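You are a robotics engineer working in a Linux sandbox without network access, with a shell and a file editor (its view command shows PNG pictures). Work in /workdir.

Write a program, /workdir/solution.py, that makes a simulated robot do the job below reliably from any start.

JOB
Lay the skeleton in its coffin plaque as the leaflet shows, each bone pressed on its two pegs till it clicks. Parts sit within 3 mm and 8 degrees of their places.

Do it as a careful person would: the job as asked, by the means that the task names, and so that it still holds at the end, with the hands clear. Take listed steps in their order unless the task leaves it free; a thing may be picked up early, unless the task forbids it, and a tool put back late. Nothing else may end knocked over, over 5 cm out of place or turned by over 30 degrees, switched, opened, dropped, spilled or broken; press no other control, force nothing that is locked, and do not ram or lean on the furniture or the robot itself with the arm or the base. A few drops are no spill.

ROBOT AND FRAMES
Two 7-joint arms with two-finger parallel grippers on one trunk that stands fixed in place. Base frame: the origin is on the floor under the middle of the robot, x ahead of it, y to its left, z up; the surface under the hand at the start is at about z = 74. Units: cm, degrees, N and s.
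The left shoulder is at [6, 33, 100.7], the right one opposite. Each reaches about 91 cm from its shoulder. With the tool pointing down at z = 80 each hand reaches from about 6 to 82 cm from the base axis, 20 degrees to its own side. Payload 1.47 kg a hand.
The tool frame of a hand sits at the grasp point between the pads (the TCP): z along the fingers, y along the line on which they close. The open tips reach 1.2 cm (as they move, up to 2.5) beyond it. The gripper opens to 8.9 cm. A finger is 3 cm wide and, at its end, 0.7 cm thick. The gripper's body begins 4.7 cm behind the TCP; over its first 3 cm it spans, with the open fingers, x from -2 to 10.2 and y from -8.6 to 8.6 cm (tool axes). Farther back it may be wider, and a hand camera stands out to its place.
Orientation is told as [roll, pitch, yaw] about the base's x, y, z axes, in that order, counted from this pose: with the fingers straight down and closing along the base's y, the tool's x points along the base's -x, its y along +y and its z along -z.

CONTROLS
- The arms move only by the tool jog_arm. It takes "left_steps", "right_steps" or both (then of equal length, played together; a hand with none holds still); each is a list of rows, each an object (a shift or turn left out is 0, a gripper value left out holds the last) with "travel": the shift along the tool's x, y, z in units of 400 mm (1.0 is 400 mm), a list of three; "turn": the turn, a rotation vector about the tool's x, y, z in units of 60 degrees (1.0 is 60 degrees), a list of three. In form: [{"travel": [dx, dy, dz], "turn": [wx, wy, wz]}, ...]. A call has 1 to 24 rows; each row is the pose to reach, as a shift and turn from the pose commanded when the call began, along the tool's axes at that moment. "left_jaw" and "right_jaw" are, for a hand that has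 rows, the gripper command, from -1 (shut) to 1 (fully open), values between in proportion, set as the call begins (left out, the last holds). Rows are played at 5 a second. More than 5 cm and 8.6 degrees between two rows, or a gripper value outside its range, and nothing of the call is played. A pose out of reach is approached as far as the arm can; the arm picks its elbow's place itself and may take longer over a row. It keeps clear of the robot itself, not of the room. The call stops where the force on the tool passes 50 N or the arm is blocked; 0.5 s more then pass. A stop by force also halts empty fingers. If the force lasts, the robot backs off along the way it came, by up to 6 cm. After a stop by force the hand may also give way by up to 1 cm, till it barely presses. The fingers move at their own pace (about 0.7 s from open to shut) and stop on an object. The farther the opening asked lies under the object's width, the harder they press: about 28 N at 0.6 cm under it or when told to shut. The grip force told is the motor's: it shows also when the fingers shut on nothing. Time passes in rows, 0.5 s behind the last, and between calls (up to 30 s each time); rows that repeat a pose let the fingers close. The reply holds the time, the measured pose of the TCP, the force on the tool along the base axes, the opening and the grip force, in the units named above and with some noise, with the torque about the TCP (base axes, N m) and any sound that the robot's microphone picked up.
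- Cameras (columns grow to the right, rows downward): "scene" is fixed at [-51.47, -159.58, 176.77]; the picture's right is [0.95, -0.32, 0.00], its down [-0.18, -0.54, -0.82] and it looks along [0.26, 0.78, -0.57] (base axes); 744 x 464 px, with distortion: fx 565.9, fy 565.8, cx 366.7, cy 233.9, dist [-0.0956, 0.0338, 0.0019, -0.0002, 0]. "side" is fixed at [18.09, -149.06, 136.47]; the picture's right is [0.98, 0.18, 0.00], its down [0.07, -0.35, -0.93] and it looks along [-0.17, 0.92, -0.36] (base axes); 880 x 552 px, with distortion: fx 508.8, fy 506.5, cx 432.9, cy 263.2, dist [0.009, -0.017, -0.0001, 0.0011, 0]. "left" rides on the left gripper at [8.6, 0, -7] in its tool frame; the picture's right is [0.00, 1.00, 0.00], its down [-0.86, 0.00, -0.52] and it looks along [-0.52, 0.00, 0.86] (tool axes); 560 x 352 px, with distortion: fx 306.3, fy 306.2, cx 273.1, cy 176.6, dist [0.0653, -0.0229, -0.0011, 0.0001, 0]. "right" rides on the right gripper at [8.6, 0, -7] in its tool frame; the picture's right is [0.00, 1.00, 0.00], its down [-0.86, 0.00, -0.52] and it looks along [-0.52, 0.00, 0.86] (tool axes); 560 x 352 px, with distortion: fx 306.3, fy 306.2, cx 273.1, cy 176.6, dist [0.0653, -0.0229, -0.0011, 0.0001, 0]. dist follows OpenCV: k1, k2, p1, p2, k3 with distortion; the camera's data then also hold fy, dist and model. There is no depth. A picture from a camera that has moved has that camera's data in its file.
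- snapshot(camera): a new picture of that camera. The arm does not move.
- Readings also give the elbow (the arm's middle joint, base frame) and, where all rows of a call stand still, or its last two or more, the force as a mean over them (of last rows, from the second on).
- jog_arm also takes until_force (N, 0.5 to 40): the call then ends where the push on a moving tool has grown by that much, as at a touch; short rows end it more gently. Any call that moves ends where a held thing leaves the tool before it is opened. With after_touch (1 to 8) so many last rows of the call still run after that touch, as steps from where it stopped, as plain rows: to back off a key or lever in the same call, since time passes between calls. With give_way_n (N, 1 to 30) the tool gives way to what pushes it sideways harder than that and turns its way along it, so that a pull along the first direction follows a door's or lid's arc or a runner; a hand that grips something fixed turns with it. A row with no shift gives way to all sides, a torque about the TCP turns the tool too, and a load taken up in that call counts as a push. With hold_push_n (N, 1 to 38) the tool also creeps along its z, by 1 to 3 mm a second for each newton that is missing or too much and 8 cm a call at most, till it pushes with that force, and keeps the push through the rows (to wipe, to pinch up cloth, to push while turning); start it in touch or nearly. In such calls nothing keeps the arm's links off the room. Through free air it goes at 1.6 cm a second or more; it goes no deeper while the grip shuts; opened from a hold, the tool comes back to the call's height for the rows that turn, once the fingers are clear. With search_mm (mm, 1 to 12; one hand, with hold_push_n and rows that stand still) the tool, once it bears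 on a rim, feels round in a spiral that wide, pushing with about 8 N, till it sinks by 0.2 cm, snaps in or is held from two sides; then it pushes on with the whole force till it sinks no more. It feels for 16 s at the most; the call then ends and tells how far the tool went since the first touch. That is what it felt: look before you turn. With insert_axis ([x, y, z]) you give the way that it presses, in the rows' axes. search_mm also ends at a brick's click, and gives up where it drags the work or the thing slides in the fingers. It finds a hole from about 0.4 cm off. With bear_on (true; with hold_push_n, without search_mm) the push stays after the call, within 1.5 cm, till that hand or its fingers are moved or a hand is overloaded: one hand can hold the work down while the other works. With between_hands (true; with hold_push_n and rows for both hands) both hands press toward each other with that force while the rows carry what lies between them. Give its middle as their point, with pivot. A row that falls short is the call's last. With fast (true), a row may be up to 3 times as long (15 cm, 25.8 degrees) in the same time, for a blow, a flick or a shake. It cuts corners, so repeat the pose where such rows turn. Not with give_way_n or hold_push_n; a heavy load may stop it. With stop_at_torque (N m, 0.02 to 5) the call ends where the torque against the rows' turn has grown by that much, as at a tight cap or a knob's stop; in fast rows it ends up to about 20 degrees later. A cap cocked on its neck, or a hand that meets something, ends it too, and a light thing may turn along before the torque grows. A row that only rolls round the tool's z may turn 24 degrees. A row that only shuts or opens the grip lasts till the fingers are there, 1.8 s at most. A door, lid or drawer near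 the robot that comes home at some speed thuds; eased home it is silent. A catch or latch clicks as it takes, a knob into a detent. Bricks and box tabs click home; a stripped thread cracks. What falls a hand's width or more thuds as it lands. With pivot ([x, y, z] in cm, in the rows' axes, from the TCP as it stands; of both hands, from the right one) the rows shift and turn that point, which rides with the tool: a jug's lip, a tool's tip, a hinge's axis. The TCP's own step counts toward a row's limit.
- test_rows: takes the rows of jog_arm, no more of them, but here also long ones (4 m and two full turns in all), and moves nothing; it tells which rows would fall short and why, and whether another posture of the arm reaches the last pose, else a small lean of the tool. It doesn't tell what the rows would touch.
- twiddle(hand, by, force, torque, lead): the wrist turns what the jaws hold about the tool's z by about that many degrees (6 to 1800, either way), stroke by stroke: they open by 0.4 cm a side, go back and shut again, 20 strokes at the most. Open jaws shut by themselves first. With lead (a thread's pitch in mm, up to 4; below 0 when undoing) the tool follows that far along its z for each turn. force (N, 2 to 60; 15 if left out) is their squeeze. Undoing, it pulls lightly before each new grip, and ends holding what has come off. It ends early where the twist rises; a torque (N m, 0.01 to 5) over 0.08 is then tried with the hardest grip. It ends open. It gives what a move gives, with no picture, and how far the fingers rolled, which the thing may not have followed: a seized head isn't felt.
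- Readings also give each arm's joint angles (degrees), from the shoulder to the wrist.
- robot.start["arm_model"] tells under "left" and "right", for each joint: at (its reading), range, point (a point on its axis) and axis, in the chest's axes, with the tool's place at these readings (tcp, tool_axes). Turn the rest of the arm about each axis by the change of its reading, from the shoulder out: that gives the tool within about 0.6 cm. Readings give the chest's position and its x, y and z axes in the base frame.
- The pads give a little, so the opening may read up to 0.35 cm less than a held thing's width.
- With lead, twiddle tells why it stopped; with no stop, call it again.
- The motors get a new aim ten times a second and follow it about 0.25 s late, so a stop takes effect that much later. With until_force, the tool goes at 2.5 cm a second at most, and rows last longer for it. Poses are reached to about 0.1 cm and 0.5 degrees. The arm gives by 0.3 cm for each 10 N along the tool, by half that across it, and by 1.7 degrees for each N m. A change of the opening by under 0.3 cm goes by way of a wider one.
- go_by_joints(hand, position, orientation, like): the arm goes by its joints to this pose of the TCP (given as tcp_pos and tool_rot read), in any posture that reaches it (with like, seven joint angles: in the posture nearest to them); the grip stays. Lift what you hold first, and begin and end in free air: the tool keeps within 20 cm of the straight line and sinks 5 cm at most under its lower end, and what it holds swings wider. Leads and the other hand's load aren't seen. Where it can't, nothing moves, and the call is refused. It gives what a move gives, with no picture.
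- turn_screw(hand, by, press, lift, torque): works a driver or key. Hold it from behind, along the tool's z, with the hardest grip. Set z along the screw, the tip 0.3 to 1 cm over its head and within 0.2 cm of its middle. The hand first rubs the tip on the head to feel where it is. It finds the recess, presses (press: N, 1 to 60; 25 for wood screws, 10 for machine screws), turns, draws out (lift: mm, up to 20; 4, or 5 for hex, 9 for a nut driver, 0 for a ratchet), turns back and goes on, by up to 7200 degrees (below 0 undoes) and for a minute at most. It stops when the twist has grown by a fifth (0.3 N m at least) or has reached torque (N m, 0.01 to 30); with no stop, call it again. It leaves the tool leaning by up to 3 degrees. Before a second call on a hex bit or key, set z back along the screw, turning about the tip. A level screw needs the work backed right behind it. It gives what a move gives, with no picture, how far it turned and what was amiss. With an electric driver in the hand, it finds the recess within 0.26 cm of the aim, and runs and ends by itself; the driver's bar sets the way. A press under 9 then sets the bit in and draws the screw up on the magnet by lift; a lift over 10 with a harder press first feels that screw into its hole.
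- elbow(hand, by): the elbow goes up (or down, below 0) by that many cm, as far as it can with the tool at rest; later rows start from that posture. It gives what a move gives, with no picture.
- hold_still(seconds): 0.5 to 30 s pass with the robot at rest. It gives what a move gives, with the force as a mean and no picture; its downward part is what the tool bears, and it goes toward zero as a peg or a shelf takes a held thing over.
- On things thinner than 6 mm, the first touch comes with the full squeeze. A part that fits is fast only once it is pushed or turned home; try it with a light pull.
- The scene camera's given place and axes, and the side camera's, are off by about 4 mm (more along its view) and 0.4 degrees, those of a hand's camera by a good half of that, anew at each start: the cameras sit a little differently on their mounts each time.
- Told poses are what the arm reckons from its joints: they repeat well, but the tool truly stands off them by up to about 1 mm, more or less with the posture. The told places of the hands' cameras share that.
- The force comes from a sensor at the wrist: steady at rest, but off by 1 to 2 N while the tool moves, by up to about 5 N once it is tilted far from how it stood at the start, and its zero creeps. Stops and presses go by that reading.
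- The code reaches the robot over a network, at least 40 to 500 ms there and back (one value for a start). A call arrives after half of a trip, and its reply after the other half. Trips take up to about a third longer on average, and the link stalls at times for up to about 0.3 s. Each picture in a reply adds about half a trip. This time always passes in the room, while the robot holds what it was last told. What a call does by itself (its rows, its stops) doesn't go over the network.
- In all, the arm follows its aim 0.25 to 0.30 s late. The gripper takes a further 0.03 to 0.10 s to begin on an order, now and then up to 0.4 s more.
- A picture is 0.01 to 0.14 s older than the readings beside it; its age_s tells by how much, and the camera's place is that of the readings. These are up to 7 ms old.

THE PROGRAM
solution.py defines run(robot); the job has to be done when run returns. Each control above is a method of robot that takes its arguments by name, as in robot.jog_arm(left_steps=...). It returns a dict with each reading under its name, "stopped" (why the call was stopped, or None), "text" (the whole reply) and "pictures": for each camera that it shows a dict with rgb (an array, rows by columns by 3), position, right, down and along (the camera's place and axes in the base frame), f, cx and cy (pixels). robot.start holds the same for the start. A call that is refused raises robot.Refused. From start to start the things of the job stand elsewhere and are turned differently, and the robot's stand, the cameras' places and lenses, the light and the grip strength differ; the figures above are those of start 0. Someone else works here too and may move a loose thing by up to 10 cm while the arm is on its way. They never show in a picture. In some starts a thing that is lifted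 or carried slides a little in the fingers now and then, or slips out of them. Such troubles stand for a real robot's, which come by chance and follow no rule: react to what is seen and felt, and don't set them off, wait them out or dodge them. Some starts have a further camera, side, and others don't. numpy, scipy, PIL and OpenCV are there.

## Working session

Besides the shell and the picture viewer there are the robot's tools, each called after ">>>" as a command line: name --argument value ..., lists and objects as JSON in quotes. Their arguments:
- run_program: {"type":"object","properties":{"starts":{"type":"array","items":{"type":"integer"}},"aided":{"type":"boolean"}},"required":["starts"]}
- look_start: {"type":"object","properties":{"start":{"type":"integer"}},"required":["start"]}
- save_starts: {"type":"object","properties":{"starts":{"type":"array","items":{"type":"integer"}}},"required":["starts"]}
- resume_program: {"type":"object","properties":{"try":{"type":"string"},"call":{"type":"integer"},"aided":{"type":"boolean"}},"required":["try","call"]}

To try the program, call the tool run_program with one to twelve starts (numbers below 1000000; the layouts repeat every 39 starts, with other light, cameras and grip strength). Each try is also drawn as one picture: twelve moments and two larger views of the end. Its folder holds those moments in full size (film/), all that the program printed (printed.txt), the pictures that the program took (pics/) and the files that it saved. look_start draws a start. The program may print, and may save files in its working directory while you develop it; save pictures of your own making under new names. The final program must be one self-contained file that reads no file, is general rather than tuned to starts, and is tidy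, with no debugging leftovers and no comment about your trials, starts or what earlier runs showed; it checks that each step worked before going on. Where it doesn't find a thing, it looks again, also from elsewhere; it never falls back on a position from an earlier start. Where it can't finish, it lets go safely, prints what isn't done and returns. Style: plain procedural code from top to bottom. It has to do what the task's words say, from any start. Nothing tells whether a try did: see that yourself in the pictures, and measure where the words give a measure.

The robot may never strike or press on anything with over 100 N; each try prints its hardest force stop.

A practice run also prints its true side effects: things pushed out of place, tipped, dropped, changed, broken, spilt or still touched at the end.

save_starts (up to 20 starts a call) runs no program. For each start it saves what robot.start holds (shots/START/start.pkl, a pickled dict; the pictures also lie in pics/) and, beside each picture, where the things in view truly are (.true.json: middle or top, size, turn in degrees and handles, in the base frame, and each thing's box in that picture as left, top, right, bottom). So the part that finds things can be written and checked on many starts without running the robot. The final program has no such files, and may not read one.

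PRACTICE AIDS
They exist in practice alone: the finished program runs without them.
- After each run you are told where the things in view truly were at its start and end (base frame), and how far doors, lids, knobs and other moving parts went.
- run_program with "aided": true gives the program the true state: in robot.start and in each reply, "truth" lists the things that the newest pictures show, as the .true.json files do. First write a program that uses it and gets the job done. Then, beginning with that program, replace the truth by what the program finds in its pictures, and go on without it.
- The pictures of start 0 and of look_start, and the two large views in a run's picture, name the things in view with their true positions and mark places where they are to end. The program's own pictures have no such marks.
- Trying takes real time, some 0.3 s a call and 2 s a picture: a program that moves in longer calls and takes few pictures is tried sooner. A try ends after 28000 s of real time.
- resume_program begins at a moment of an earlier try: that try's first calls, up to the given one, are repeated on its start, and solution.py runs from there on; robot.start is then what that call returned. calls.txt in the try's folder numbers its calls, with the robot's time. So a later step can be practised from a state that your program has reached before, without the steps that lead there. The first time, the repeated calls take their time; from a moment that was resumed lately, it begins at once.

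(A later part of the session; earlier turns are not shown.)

```bash
cd /workdir; cat src/b_vision.py
```

```text
# ----------------------------------------------------------------------------------- pictures


def prepare(picture, mount):
    """A picture with its camera's frame, corrected by the mount's error, and its brightness."""
    u, _, vt = np.linalg.svd(np.column_stack([picture["right"], picture["down"], picture["along"]]))
    told = frame_of(picture["position"], u @ vt)
    rgb = picture["rgb"].astype(np.float32)
    paleness = (rgb[..., 1] + np.minimum(rgb[..., 1], rgb[..., 2])) / 2
    return dict(rgb=rgb, told=told, frame=nudged(told, mount), light=np.log(paleness + 8),
                focal=np.array([picture["f"], picture.get("fy", picture["f"])]),
                centre=np.array([picture["cx"], picture["cy"]]), dist=np.array(picture.get("dist", np.zeros(5))))


def project(view, points, camera=None):
    local = place(np.linalg.inv(view["frame"] if camera is None else camera), points)
    depth = np.maximum(local[..., 2], 1e-3)
    x, y = np.clip(local[..., 0] / depth, -1.3, 1.3), np.clip(local[..., 1] / depth, -1.3, 1.3)
    k1, k2, p1, p2, k3 = view["dist"]
    r2 = x * x + y * y
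    gain = 1 + r2 * (k1 + r2 * (k2 + r2 * k3))
    bent = np.stack([x * gain + 2 * p1 * x * y + p2 * (r2 + 2 * x * x),
                     y * gain + p1 * (r2 + 2 * y * y) + 2 * p2 * x * y], -1)
    return bent * view["focal"] + view["centre"]


def in_picture(view, points, border=2):
    pixels = project(view, points)
    return ((pixels >= border) & (pixels <= np.array(view["rgb"].shape[1::-1]) - 1 - border)).all(-1)


def pixel_size(view, point):
    """How many cm a pixel spans at the point."""
    return place(np.linalg.inv(view["frame"]), point)[2] / view["focal"][0]


def sample(view, layer, points):
    pixels = project(view, points).astype(np.float32)
    return cv2.remap(layer, pixels, None, cv2.INTER_LINEAR, borderMode=cv2.BORDER_REPLICATE)


def grid(low, high, step):
    """Points (x, y) from low to high, with y down the rows and x along the columns."""
    counts = np.round(np.subtract(high, low) / step).astype(int) + 1
    return np.stack(np.meshgrid(low[0] + step * np.arange(counts[0]), low[1] + step * np.arange(counts[1])), -1)


def blur(image, sigma):
    return cv2.GaussianBlur(image.astype(np.float32), (0, 0), sigma)


def disc(radius):
    size = 2 * int(round(radius)) + 1
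    return cv2.getStructuringElement(cv2.MORPH_ELLIPSE, (size, size))


def warmth(rgb):
    """Above zero for wood and pegs, near zero for white, below zero for purple."""
    return np.log((rgb[..., 0] + 8) / (rgb[..., 2] + 8))


def is_purple(rgb):
    return (np.log((rgb[..., 2] + 8) / (rgb[..., 1] + 8)) > 0.1) & (warmth(rgb) < 0.1)


# ------------------------------------------------------------------------------- finding bones

DRAWING_HALF, DRAWING_STEP = 3.6, 0.02
DETAIL = 0.3


@lru_cache(maxsize=None)
def drawing(kind):
    """A bone from above: its shade, its shade without the print, and the distance from its outline."""
    size = int(round(2 * DRAWING_HALF / DRAWING_STEP)) + 1

    def paint(shapes):
        image = np.zeros((size, size), np.uint8)
        for rounding, points in shapes:
            one = np.zeros_like(image)
            cv2.fillPoly(one, [np.round((np.array(points) + DRAWING_HALF) / DRAWING_STEP).astype(np.int32)], 1)
            image |= cv2.distanceTransform(1 - one, cv2.DIST_L2, cv2.DIST_MASK_PRECISE) <= rounding / DRAWING_STEP
        return (image | image[:, ::-1]) > 0

    face = paint(BONES[kind]["face"])
    holes = paint([(HOLE_RADIUS, [hole]) for hole in BONES[kind]["holes"]])
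    blank = np.where(holes, 0.25, np.where(face, 1.0, 0.45))
    outside = (ndimage.distance_transform_edt(~face) - ndimage.distance_transform_edt(face)) * DRAWING_STEP
    return np.where(paint(BONES[kind]["marks"]), 0.3, blank), blank, outside


def look_up(image, points):
    index = ((np.asarray(points) + DRAWING_HALF) / DRAWING_STEP).astype(np.float32)
    return cv2.remap(image.astype(np.float32), index, None, cv2.INTER_LINEAR, borderMode=cv2.BORDER_REPLICATE)


@lru_cache(maxsize=None)
def soft_drawing(kind, softness, printed=True):
    return np.log(blur(drawing(kind)[0 if printed else 1], softness / DRAWING_STEP))


def detail(image, mask, step):
    """What is left inside the mask when slow changes of the light are taken out, scaled to length one."""
    fine = (image - blur(image * mask, DETAIL / step) / (blur(mask, DETAIL / step) + 1e-6))[mask]
    return fine / (np.linalg.norm(fine) + 1e-6)


def fit_bone(view, kind, frame, margin=0.25):
    """Move the frame of a bone's top face until its drawing fits the picture. Gives frame and likeness.

    The drawing counts up to the margin beyond the outline."""
    step = max(round(float(pixel_size(view, frame[:3, 3])), 2), 0.04)
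    half = np.ceil((np.array(BONES[kind]["size"]) / 2 + 0.4) / step) * step
    points = grid(-half, half, step)
    mask = look_up(drawing(kind)[2], points) < margin
    wanted = detail(look_up(soft_drawing(kind, step), points), mask, step)
    probes = np.diag([0.5, 0.5, 0, 0, 0, 15])[[0, 1, 5]] * step

    def misfit(pose):
        return detail(sample(view, view["light"], place(pose, points)), mask, step) - wanted

    error = misfit(frame)
    for _ in range(12):
        slopes = np.column_stack([misfit(nudged(frame, probe)) - misfit(nudged(frame, -probe)) for probe in probes])
        move = np.clip(np.linalg.lstsq(slopes, -error, rcond=None)[0], -1.5, 1.5)
        trials = [nudged(frame, 2 * gain * move @ probes) for gain in (0.5, 1, 2)]
        errors = [misfit(trial) for trial in trials]
        best = int(np.argmin([e @ e for e in errors]))
        if errors[best] @ errors[best] > error @ error - 1e-4:
            break
        frame, error = trials[best], errors[best]
    return frame, 1 - error @ error / 2


def fit_interior(view, kind, frame):
    """Fit a bone by its holes and its print alone, for when its outline is lost in the hand's shadow."""
    return max((fit_bone(view, kind, nudged(frame, [0, shift, 0, 0, 0, 0]), margin=-0.12) for shift in (0, -0.25, 0.25)),
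               key=lambda fit: fit[1])


def print_seen(view, kind, frame):
    """How well the print shows on a fitted bone: near one on its front, near zero on its blank back."""
    step = max(round(float(pixel_size(view, frame[:3, 3])), 2), 0.04)
    half = np.ceil(np.array(BONES[kind]["size"]) / 2 / step) * step
    points = grid(-half, half, step)
    from_holes = np.min([np.linalg.norm(points - hole, axis=-1) for hole in BONES[kind]["holes"]], axis=0)
    mask = (look_up(drawing(kind)[2], points) < -0.12 - step) & (from_holes > HOLE_RADIUS + 0.1 + step)
    marks = look_up(soft_drawing(kind, step) - soft_drawing(kind, step, printed=False), points)
    return detail(marks, mask, step) @ detail(sample(view, view["light"], place(frame, points)), mask, step)


SEARCH_STEP = 0.15


@lru_cache(maxsize=None)
def search_patterns(kind):
    """For every tenth degree of turn: the yaw, the bone's pattern and its mask."""
    half = np.ceil((np.hypot(*BONES[kind]["size"]) / 2 + 0.2) / SEARCH_STEP) * SEARCH_STEP
    points = grid((-half, -half), (half, half), SEARCH_STEP)
    shade = soft_drawing(kind, SEARCH_STEP)
    shade = shade - blur(shade, DETAIL / DRAWING_STEP)
    patterns = []
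    for yaw in range(0, 180 if BONES[kind]["reversible"] else 360, 10):
        local = place(flat_frame(0, 0, 0, -yaw), points)[..., :2]
        mask = (look_up(drawing(kind)[2], local) < 0.3).astype(np.float32)
        pattern = look_up(shade, local) * mask
        patterns.append((yaw, pattern / np.linalg.norm(pattern), mask))
    return patterns


def find_bones(view, low, high, height, kinds=tuple(BONES)):
    """The bones whose top faces lie at that height between the corners low and high, best first."""
    points = place(flat_frame(0, 0, height, 0), grid(low, high, SEARCH_STEP))
    seen = in_picture(view, points, border=8)
    if not seen.any():
        return []
    rows, columns = np.nonzero(seen)
    window = np.s_[max(rows.min() - 8, 0):rows.max() + 9, max(columns.min() - 8, 0):columns.max() + 9]
    points, seen = points[window], seen[window]
    smoothing = max(0.7 * SEARCH_STEP / pixel_size(view, points[seen].mean(0)), 0.5)
    light = sample(view, blur(view["light"], smoothing), points)
    fine = light - blur(light, DETAIL / SEARCH_STEP)
    fine /= np.sqrt(blur(fine * fine, 2.0) + 0.03 ** 2)
    scores, yaws = np.zeros((2, len(kinds)) + fine.shape, np.float32)
    for index, kind in enumerate(kinds):
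        for yaw, pattern, mask in search_patterns(kind):
            score = cv2.filter2D(fine, -1, pattern) / np.sqrt(cv2.filter2D(fine * fine, -1, mask) + 0.1 * mask.sum())
            yaws[index][score > scores[index]] = yaw
            scores[index] = np.maximum(scores[index], score)
    best = scores.max(0) * seen
    peaks = np.argwhere((best == ndimage.maximum_filter(best, 15)) & (best > 0.47))
    found = []
    for row, column in sorted(peaks, key=lambda peak: -best[tuple(peak)])[:24]:
        near = np.s_[max(row - 6, 0):row + 7, max(column - 6, 0):column + 7]
        fits = []
        for index in np.argsort([-score[near].max() for score in scores])[:3]:
            if fits and (fits[0]["likeness"] < 0.6 or scores[index][near].max() < 0.7 * best[row, column]):
                break
            at = np.unravel_index(scores[index][near].argmax(), scores[index][near].shape)
            for turn in (0, 180) if kinds[index] in ("foot", "hand") else (0,):
                frame, likeness = fit_bone(view, kinds[index], flat_frame(*points[near][at], yaws[index][near][at] + turn))
                fits.append(dict(kind=kinds[index], frame=frame, likeness=likeness))
        found.append(max(fits, key=lambda fit: fit["likeness"]))
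    bones = []
    for bone in sorted(found, key=lambda fit: -fit["likeness"]):
        if bone["likeness"] > 0.68 and not any(covers(other, bone["frame"][:3, 3], 0.6) for other in bones):
            bones.append(bone)
    return bones


def distance_from(bone, points):
    """How far the points lie outside the bone's outline, seen from above."""
    local = place(np.linalg.inv(bone["frame"]), np.reshape(points, (1, -1, 3)))[..., :2]
    beyond = np.linalg.norm(np.maximum(np.abs(local) - DRAWING_HALF, 0), axis=-1)
    return (look_up(drawing(bone["kind"])[2], local) + beyond)[0]


def covers(bone, point, margin):
    return distance_from(bone, point)[0] < margin


# ------------------------------------------------------------------ finding the plaque and pegs


def outside_plaque(points):
    """How far points of the plaque's frame lie outside its purple face (below zero: inside)."""
    edges = np.roll(PURPLE_FACE, -1, 0) - PURPLE_FACE
    outward = np.column_stack([-edges[:, 1], edges[:, 0]]) / np.linalg.norm(edges, axis=1)[:, None]
    return (np.asarray(points)[..., :2] @ outward.T - (PURPLE_FACE * outward).sum(1)).max(-1)


def purple_votes(view):
    """1 where the picture is purple, -1 where it is not, and 0 where it is too dark to tell."""
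    rgb = blur(view["rgb"], 0.8)
    return np.where(is_purple(rgb), 1.0, np.where(rgb.max(-1) > 40, -1.0, 0.0)).astype(np.float32)


def plaque_pattern(points):
    outside = outside_plaque(points)
    return (np.where(outside < 0, 1.0, -1.0) * (np.abs(outside) < 2.0)).astype(np.float32)


def find_plaque(views, table):
    """The plaque's frame (on the table) by its purple outline, or None."""
    height = table + PLAQUE_THICKNESS
    votes = [purple_votes(view) for view in views]

    def vote_at(points):
        each = [sample(view, vote, points) * in_picture(view, points) for view, vote in zip(views, votes)]
        return np.clip(np.sum(each, 0), -1, 1).astype(np.float32)

    points = place(flat_frame(0, 0, height, 0), grid((10, -70), (110, 70), 0.6))
    vote = vote_at(points)
    local = grid((-16.8, -16.8), (16.8, 16.8), 0.6)
    best = (0, None)
    for yaw in range(0, 360, 4):
        pattern = plaque_pattern(place(flat_frame(0, 0, 0, -yaw), local))
        _, score, _, (column, row) = cv2.minMaxLoc(cv2.filter2D(vote, -1, pattern / np.abs(pattern).sum()))
        if score > best[0]:
            best = (score, flat_frame(*points[row, column], yaw))
    if best[0] < 0.45:
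        return None
    frame = best[1]
    local = grid((-10, -15), (10, 15), 0.15)
    pattern = plaque_pattern(local) * (np.abs(outside_plaque(local)) < 1.0)
    for step in (0.4, 0.4, 0.2, 0.2, 0.1, 0.1, 0.05):
        for change in np.diag([step, step, 0, 0, 0, 4 * step])[[0, 1, 5]]:
            frame = max((nudged(frame, change * sign) for sign in (0, 1, -1)),
                        key=lambda trial: (vote_at(place(trial, local)) * pattern).sum())
    return nudged(frame, [0, 0, -PLAQUE_THICKNESS, 0, 0, 0])


def find_pegs(view, plaque, pegs, leeway):
    """Look for the pegs within the leeway of where the plaque's frame puts them.

    Gives the numbers of those that are seen, and where they are seen, in that frame."""
    step = 0.06
    points = grid((-8.4, -14.4), (8.4, 14.4), step)
    world = place(nudged(plaque, [0, 0, PEG_MIDDLE, 0, 0, 0]), points)
    rgb = sample(view, blur(view["rgb"], 0.6), world)
    orange = (rgb[..., 0] - rgb[..., 2]) / (rgb[..., 0] + rgb[..., 2] + 20)
    bumps = cv2.morphologyEx(orange, cv2.MORPH_TOPHAT, disc(0.45 / step))
    around = blur(is_purple(rgb), 0.45 / step)
    bumps *= in_picture(view, world) & (around > 0.4)
    smooth = np.minimum(blur(bumps, 0.15 / step), 0.3)
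    shifts = grid((-leeway, -leeway), (leeway, leeway), 0.1).reshape(-1, 1, 2)
    best = (0, pegs)
    for turn in np.linspace(-3, 3, 13) * leeway if len(pegs) > 4 else [0]:
        trials = place(flat_frame(0, 0, 0, turn), pegs)[:, :2] + shifts
        scores = cv2.remap(smooth, ((trials - points[0, 0]) / step).astype(np.float32), None, cv2.INTER_LINEAR).sum(1)
        if scores.max() > best[0]:
            best = (scores.max(), trials[scores.argmax()])
    numbers, seen = [], []
    for number, start in enumerate(best[1]):
        column, row = np.round((start - points[0, 0]) / step).astype(int)
        near = np.s_[max(row - 13, 0):row + 14, max(column - 13, 0):column + 14]
        spot, peak = start, 0
        for _ in range(4):
            values = bumps[near] * (np.linalg.norm(points[near] - spot, axis=-1) < 0.42)
            peak = values.max(initial=0)
            weights = np.clip(values, 0.25 * peak, 0.6 * peak) - 0.25 * peak + 1e-9
            spot = (points[near] * weights[..., None]).sum((0, 1)) / weights.sum()
        if peak > 0.1 and np.linalg.norm(spot - start) < 0.35 and (values > 0.4 * peak).sum() * step ** 2 > 0.07 \
                and in_picture(view, place(plaque, [*spot, PEG_MIDDLE]), border=12):
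            numbers.append(number)
            seen.append(spot)
    return np.array(numbers, int), np.reshape(seen, (-1, 2))


def fit_plaque(plaque, pegs, seen, weights):
    """The plaque's frame that puts the pegs where they are seen, and what is left over at each peg."""
    def left_over(change):
        return place(flat_frame(change[0], change[1], 0, change[2]), pegs)[:, :2] - seen

    fit = least_squares(lambda change: np.append(left_over(change) * weights[:, None], 0.04 * change[2]),
                        [*np.median(seen - pegs, 0), 0], loss="soft_l1", f_scale=0.04)
    return nudged(plaque, [fit.x[0], fit.x[1], 0, 0, 0, fit.x[2]]), np.linalg.norm(left_over(fit.x), axis=1)


# ------------------------------------------------------------------- finding what is in the way

MAP_LOW, MAP_HIGH, MAP_STEP = np.array([10.0, -70.0]), np.array([110.0, 70.0]), 0.5
CHAIR_HEIGHT, CHAIR_REACH = 18.0, 53.0


def find_edge(views, table, plaque):
    """The y of the table's right edge: the straight line at which the picture turns dark."""
    points = place(flat_frame(0, 0, table, 0), grid((32, MAP_LOW[1]), (78, plaque[1, 3] - 20), MAP_STEP))
    light = np.max([sample(view, view["light"], points) * in_picture(view, points) for view in views], axis=0)
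    steps = np.median((light[2:] - light[:-2]) * (light[:-2] > 0), axis=1)
    return points[1 + steps.argmax() if steps.max() > 0.25 else (light.min(1) > 0).argmax(), 0, 1]


def map_obstacles(views, table, plaque):
    """How high things reach over each spot: the leaflets, which lean away from the robot, and the
    back of the chair, which stands by the near half of the table's right edge."""
    points = place(flat_frame(0, 0, table, 0), grid(MAP_LOW, MAP_HIGH, MAP_STEP))
    from_plaque = outside_plaque(place(np.linalg.inv(plaque), points))
    paper, wood = np.zeros((2,) + from_plaque.shape, bool)
    for view in views:
        rgb = sample(view, blur(view["rgb"], 1.0), points)
        seen = in_picture(view, points) & (from_plaque > 1.5)
        table_top = seen & (from_plaque < 22) & (warmth(rgb) > 0.2)
        if table_top.sum() < 400:
            continue
        green = np.percentile(rgb[table_top][:, 1], 70)
        usual = np.median(warmth(rgb[table_top & (rgb[..., 1] > 0.8 * green)]))
        paper |= seen & (warmth(rgb) < 0.45 * usual) & (rgb[..., 1] > 0.9 * green)
        wood |= seen & (warmth(rgb) > 0.75 * usual) & (rgb[..., 1] > 0.6 * green)
    labels, _ = ndimage.label(ndimage.binary_closing(paper & ~wood))
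    sheets = np.zeros(paper.shape, np.uint8)
    for label, (rows, columns) in enumerate(ndimage.find_objects(labels), 1):
        cells = np.argwhere(labels == label)[:, ::-1].astype(np.int32)
        if (rows.stop - rows.start) * MAP_STEP > 9 and points[0, columns.stop - 1, 0] > plaque[0, 3] + 12:
            cv2.fillConvexPoly(sheets, cv2.convexHull(cells), 1)
    behind = np.maximum.accumulate(sheets, axis=1) & ~ndimage.binary_opening(wood, iterations=2)
    heights = ndimage.maximum_filter(np.minimum(LEAFLET_SLOPE * MAP_STEP * np.cumsum(behind, axis=1), 30) * behind, 5)
    heights[(points[..., 1] < find_edge(views, table, plaque) - 2) & (points[..., 0] < CHAIR_REACH)] = CHAIR_HEIGHT
    return heights
```

```bash
cd /workdir; cat src/c_motion.py
```

```text
# -------------------------------------------------------------------------------- the two arms

SIDE = {"left": 1, "right": -1}
CAMERA_TILT = 31.14
CAMERA_IN_TOOL = nudged(flat_frame(8.57, 0, -7.055, 90), [0, 0, 0, -CAMERA_TILT, 0, 0])
FULL_OPENING = 8.89
EASY_POSTURE = [-40, -30, 20, 140, 15, 65, -25]
TOOL_DOWN = np.diag([-1.0, 1.0, -1.0])
HAND_HULL = np.array([(x, y, z) for x in (7.0, 10.2) for y in (-2, 2) for z in (-5.2, -8.8)]
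                     + [(x, y, z) for x in (-3, 3) for y in (-7.5, -4, 0, 4, 7.5) for z in (-4.7, -9, -14)]
                     + [(x, y, z) for x in (-6, 6) for y in (-6, 6) for z in (-19, -25, -31)]
                     + [(x, y, z) for x in (-1.5, 1.5) for y in (-3.5, 0, 3.5) for z in (0, -2.5)])


def shoulder(hand):
    return np.array([6.0, 33.0 * SIDE[hand], 100.7])


def outward(hand, point):
    """The azimuth from the arm's shoulder to the point."""
    return np.degrees(np.arctan2(point[1] - shoulder(hand)[1], point[0] - shoulder(hand)[0]))


def tool_frame(pose):
    ahead, lean = heading(pose[3]), np.radians(pose[4])
    up = np.array([0.0, 0.0, 1.0])
    return frame_of(pose[:3], np.column_stack([ahead * np.cos(lean) + up * np.sin(lean), heading(pose[3] - 90),
                                               ahead * np.sin(lean) - up * np.cos(lean)]))


def pose_of(hand, frame):
    """The pose nearest to a tool frame, with its azimuth on the turn that the wrist can reach."""
    azimuth, centre = np.degrees(np.arctan2(frame[0, 1], -frame[1, 1])), outward(hand, frame[:3, 3])
    return np.array([*frame[:3, 3], centre + wrap(azimuth - centre), np.degrees(np.arctan2(frame[2, 0], -frame[2, 2]))])


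def pose_with(hand, tool_point, point, azimuth, lean):
    """The pose that brings a point of the tool to a point of the room."""
    frame = tool_frame([0, 0, 0, azimuth, lean])
    return pose_of(hand, frame_of(np.asarray(point) - place(frame, tool_point), frame[:3, :3]))


def raised(pose, height, back=0.0):
    return pose + [*(-back * heading(pose[3])[:2]), height, 0, 0]


def finger_corner(opening):
    """The fingers' lowest corner when they lean; their linkage carries them forward as they shut."""
    return np.array([-1.5, 0.0, np.sqrt(5.5 ** 2 - (opening / 2 - 0.9) ** 2) - 3.0])


def measured_frame(job, hand):
    turn = Rotation.from_euler("xyz", job["now"][hand + "_tool_rot"], degrees=True).as_matrix()
    return frame_of(job["now"][hand + "_tcp_pos"], turn @ TOOL_DOWN)


def measured_pose(job, hand):
    return pose_of(hand, measured_frame(job, hand))


def opening_of(job, hand):
    return job["now"][hand + "_gripper_width"]


def obstacle_height(job, points):
    cells = np.clip(np.round((points[..., :2] - MAP_LOW) / MAP_STEP), 0, (MAP_HIGH - MAP_LOW) / MAP_STEP).astype(int)
    return job["obstacles"][cells[..., 1], cells[..., 0]]


def can_stand(job, hand, pose, slack=0.0):
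    """Whether the arm reaches the pose with the hand clear of the leaflets and the chair."""
    frame = tool_frame(pose)
    to_wrist = place(frame, [0, 0, -24.7]) - shoulder(hand)
    along = to_wrist @ frame[:3, 2]
    stretch = np.hypot(along, np.sqrt(to_wrist @ to_wrist - along ** 2) - 7.6)
    if not 20 - 4 * slack < stretch < 63.3 + slack or abs(pose[3] - outward(hand, pose)) > 145 + 15 * slack \
            or pose[1] * SIDE[hand] < -27 - 3 * slack:
        return False
    hull = place(frame, HAND_HULL)
    heights = obstacle_height(job, hull)
    return bool(np.all((heights == 0) | (hull[:, 2] > job["table"][hand] + heights + 1.0 - 1.5 * slack)))


def in_steps(poses, step):
    """The straight lines through the poses, cut into rows."""
    rows = []
    for start, end in zip(poses, poses[1:]):
        count = max(np.linalg.norm((end - start)[:3]) / step, np.linalg.norm((end - start)[3:]) / 7.5, 1)
        rows += list(np.linspace(start, end, int(np.ceil(count)) + 1)[1:])
    return rows


def glide(job, hand, poses, opening=None, pause=0, step=4.5, until_force=None):
    """Move in straight lines through the poses. True if nothing stopped the hand."""
    path = in_steps([measured_pose(job, hand), *poses], step)
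    path += [path[-1]] * pause
    options = {} if until_force is None else {"until_force": until_force}
    if opening is not None:
        options[hand + "_jaw"] = float(np.clip(2 * opening / FULL_OPENING - 1, -1, 1))
    for part in np.array_split(path, np.ceil(len(path) / 22)):
        start = np.linalg.inv(measured_frame(job, hand))
        steps = [start @ tool_frame(pose) for pose in part]
        rows = [{"travel": (frame[:3, 3] / 40).tolist(),
                 "turn": (Rotation.from_matrix(frame[:3, :3]).as_rotvec(degrees=True) / 60).tolist()} for frame in steps]
        job["now"] = job["robot"].jog_arm(**{hand + "_steps": rows}, **options)
        job["heard"] += str(job["now"].get("heard") or "")
        if job["now"]["stopped"]:
            return False
    return True


def set_fingers(job, hand, opening):
    glide(job, hand, [measured_pose(job, hand)], opening=opening, pause=2)


def settle(job, hand, pose, tolerance):
    """Repeat the move until the fingertips stand within the tolerance of their place, seen from above."""
    tips = [0, 0, 2.0]
    for _ in range(5):
        if np.linalg.norm((place(measured_frame(job, hand), tips) - place(tool_frame(pose), tips))[:2]) < tolerance:
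            return
        glide(job, hand, [pose], pause=1)


def feel_down(job, hand, pose, force):
    """Sink slowly toward the pose until the push reaches the force. True at a touch."""
    return not glide(job, hand, [pose], step=0.15, until_force=force)


def route(job, hand, start, goal):
    """Poses that lead from start to goal within reach and round the obstacles, or None."""
    def beside(pose, inward, upward):
        aside = pose + [-np.clip(pose[0] - 42, 0, inward), 0, upward * max(job["table"][hand] + 22 - pose[2], 0), 0, 0]
        return [aside] if inward or upward else []

    ways = [(inward, upward) for inward in (0, 8, 16, 28) for upward in (0, 1)]
    for first, last in sorted(((a, b) for a in ways for b in ways), key=lambda pair: np.sum(np.multiply(pair, [1, 10]))):
        poses = beside(start, *first) + beside(goal, *last) + [goal]
        if all(can_stand(job, hand, pose, slack=0.9) for pose in in_steps([start, *poses], 2.5)):
            return poses
    return None


def rest_pose(hand):
    return np.array([40.0, 42.0 * SIDE[hand], 100.0, 0.0, 5.0])


def take_posture(job, hand, pose):
    """Go to a pose in free air with the elbow up and every joint far from its limits."""
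    turn = Rotation.from_matrix(tool_frame(pose)[:3, :3] @ TOOL_DOWN).as_euler("xyz", degrees=True)
    try:
        job["now"] = job["robot"].go_by_joints(hand=hand, position=pose[:3].tolist(), orientation=turn.tolist(),
                                               like=EASY_POSTURE)
    except job["robot"].Refused:
        return False
    return not job["now"]["stopped"]


def is_at(job, hand, pose):
    error = measured_pose(job, hand) - pose
    return np.linalg.norm(error[:3]) < 0.6 and np.linalg.norm(error[3:]) < 2.5


def is_twisted(job, hand, limit):
    return np.abs(job["now"][hand + "_joint angles"])[[0, 2, 4]].max() > limit


def park(job, hand):
    """Lift the hand off the work and take it to its own side."""
    here = measured_pose(job, hand)
    above = raised(here, max(job["table"][hand] + 7.5 - here[2], 0))
    rest = rest_pose(hand)
    high = np.array([min(here[0], 55), here[1], rest[2], here[3], here[4]])
    glide(job, hand, [above] + (route(job, hand, above, rest) or [high, rest]))
    take_posture(job, hand, rest)
    job["working"] = None


def travel(job, hand, goal, opening=None):
    """Go to a pose over the table, after the other arm has made room. True on arrival."""
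    if job["working"] not in (None, hand):
        park(job, job["working"])
    for attempt in range(3):
        job["working"] = hand
        poses = route(job, hand, measured_pose(job, hand), goal)
        before = opening_of(job, hand)
        if poses:
            glide(job, hand, poses, opening=opening, pause=2)
            if is_at(job, hand, goal) and not is_twisted(job, hand, 155):
                return True
        log("travel short", hand, attempt, goal, poses is not None, measured_pose(job, hand), job["now"]["stopped"], job["now"][hand + "_joint angles"])  # dev
        if opening is None and opening_of(job, hand) < before - 0.5:
            return False
        if attempt == 1 or not poses or is_twisted(job, hand, 155):
            park(job, hand)
    return False


def take_picture(job, hand):
    """A picture by the hand's camera, with the tool's frame at that moment."""
    view = prepare(job["robot"].snapshot(camera=hand)["pictures"][hand], job["mount"][hand])
    return dict(view, tool=view["told"] @ np.linalg.inv(CAMERA_IN_TOOL))


def look_at(job, hand, point, distance, turn=0.0, leans=(25, 35, 45, 55, 15)):
    """A picture from that distance with the point a little above its middle, or None."""
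    for extra in (0, 5, 10):
        for lean in leans:
            azimuth = outward(hand, point) + turn
            tilt = np.radians(lean - CAMERA_TILT + 6)
            ray = np.sin(tilt) * heading(azimuth) - [0, 0, np.cos(tilt)]
            pose = pose_with(hand, CAMERA_IN_TOOL[:3, 3], point - (distance + extra) * ray, azimuth, lean)
            if pose[2] > job["table"][hand] + 6.5 and can_stand(job, hand, pose):
                return take_picture(job, hand) if travel(job, hand, pose) else None
    return None
```

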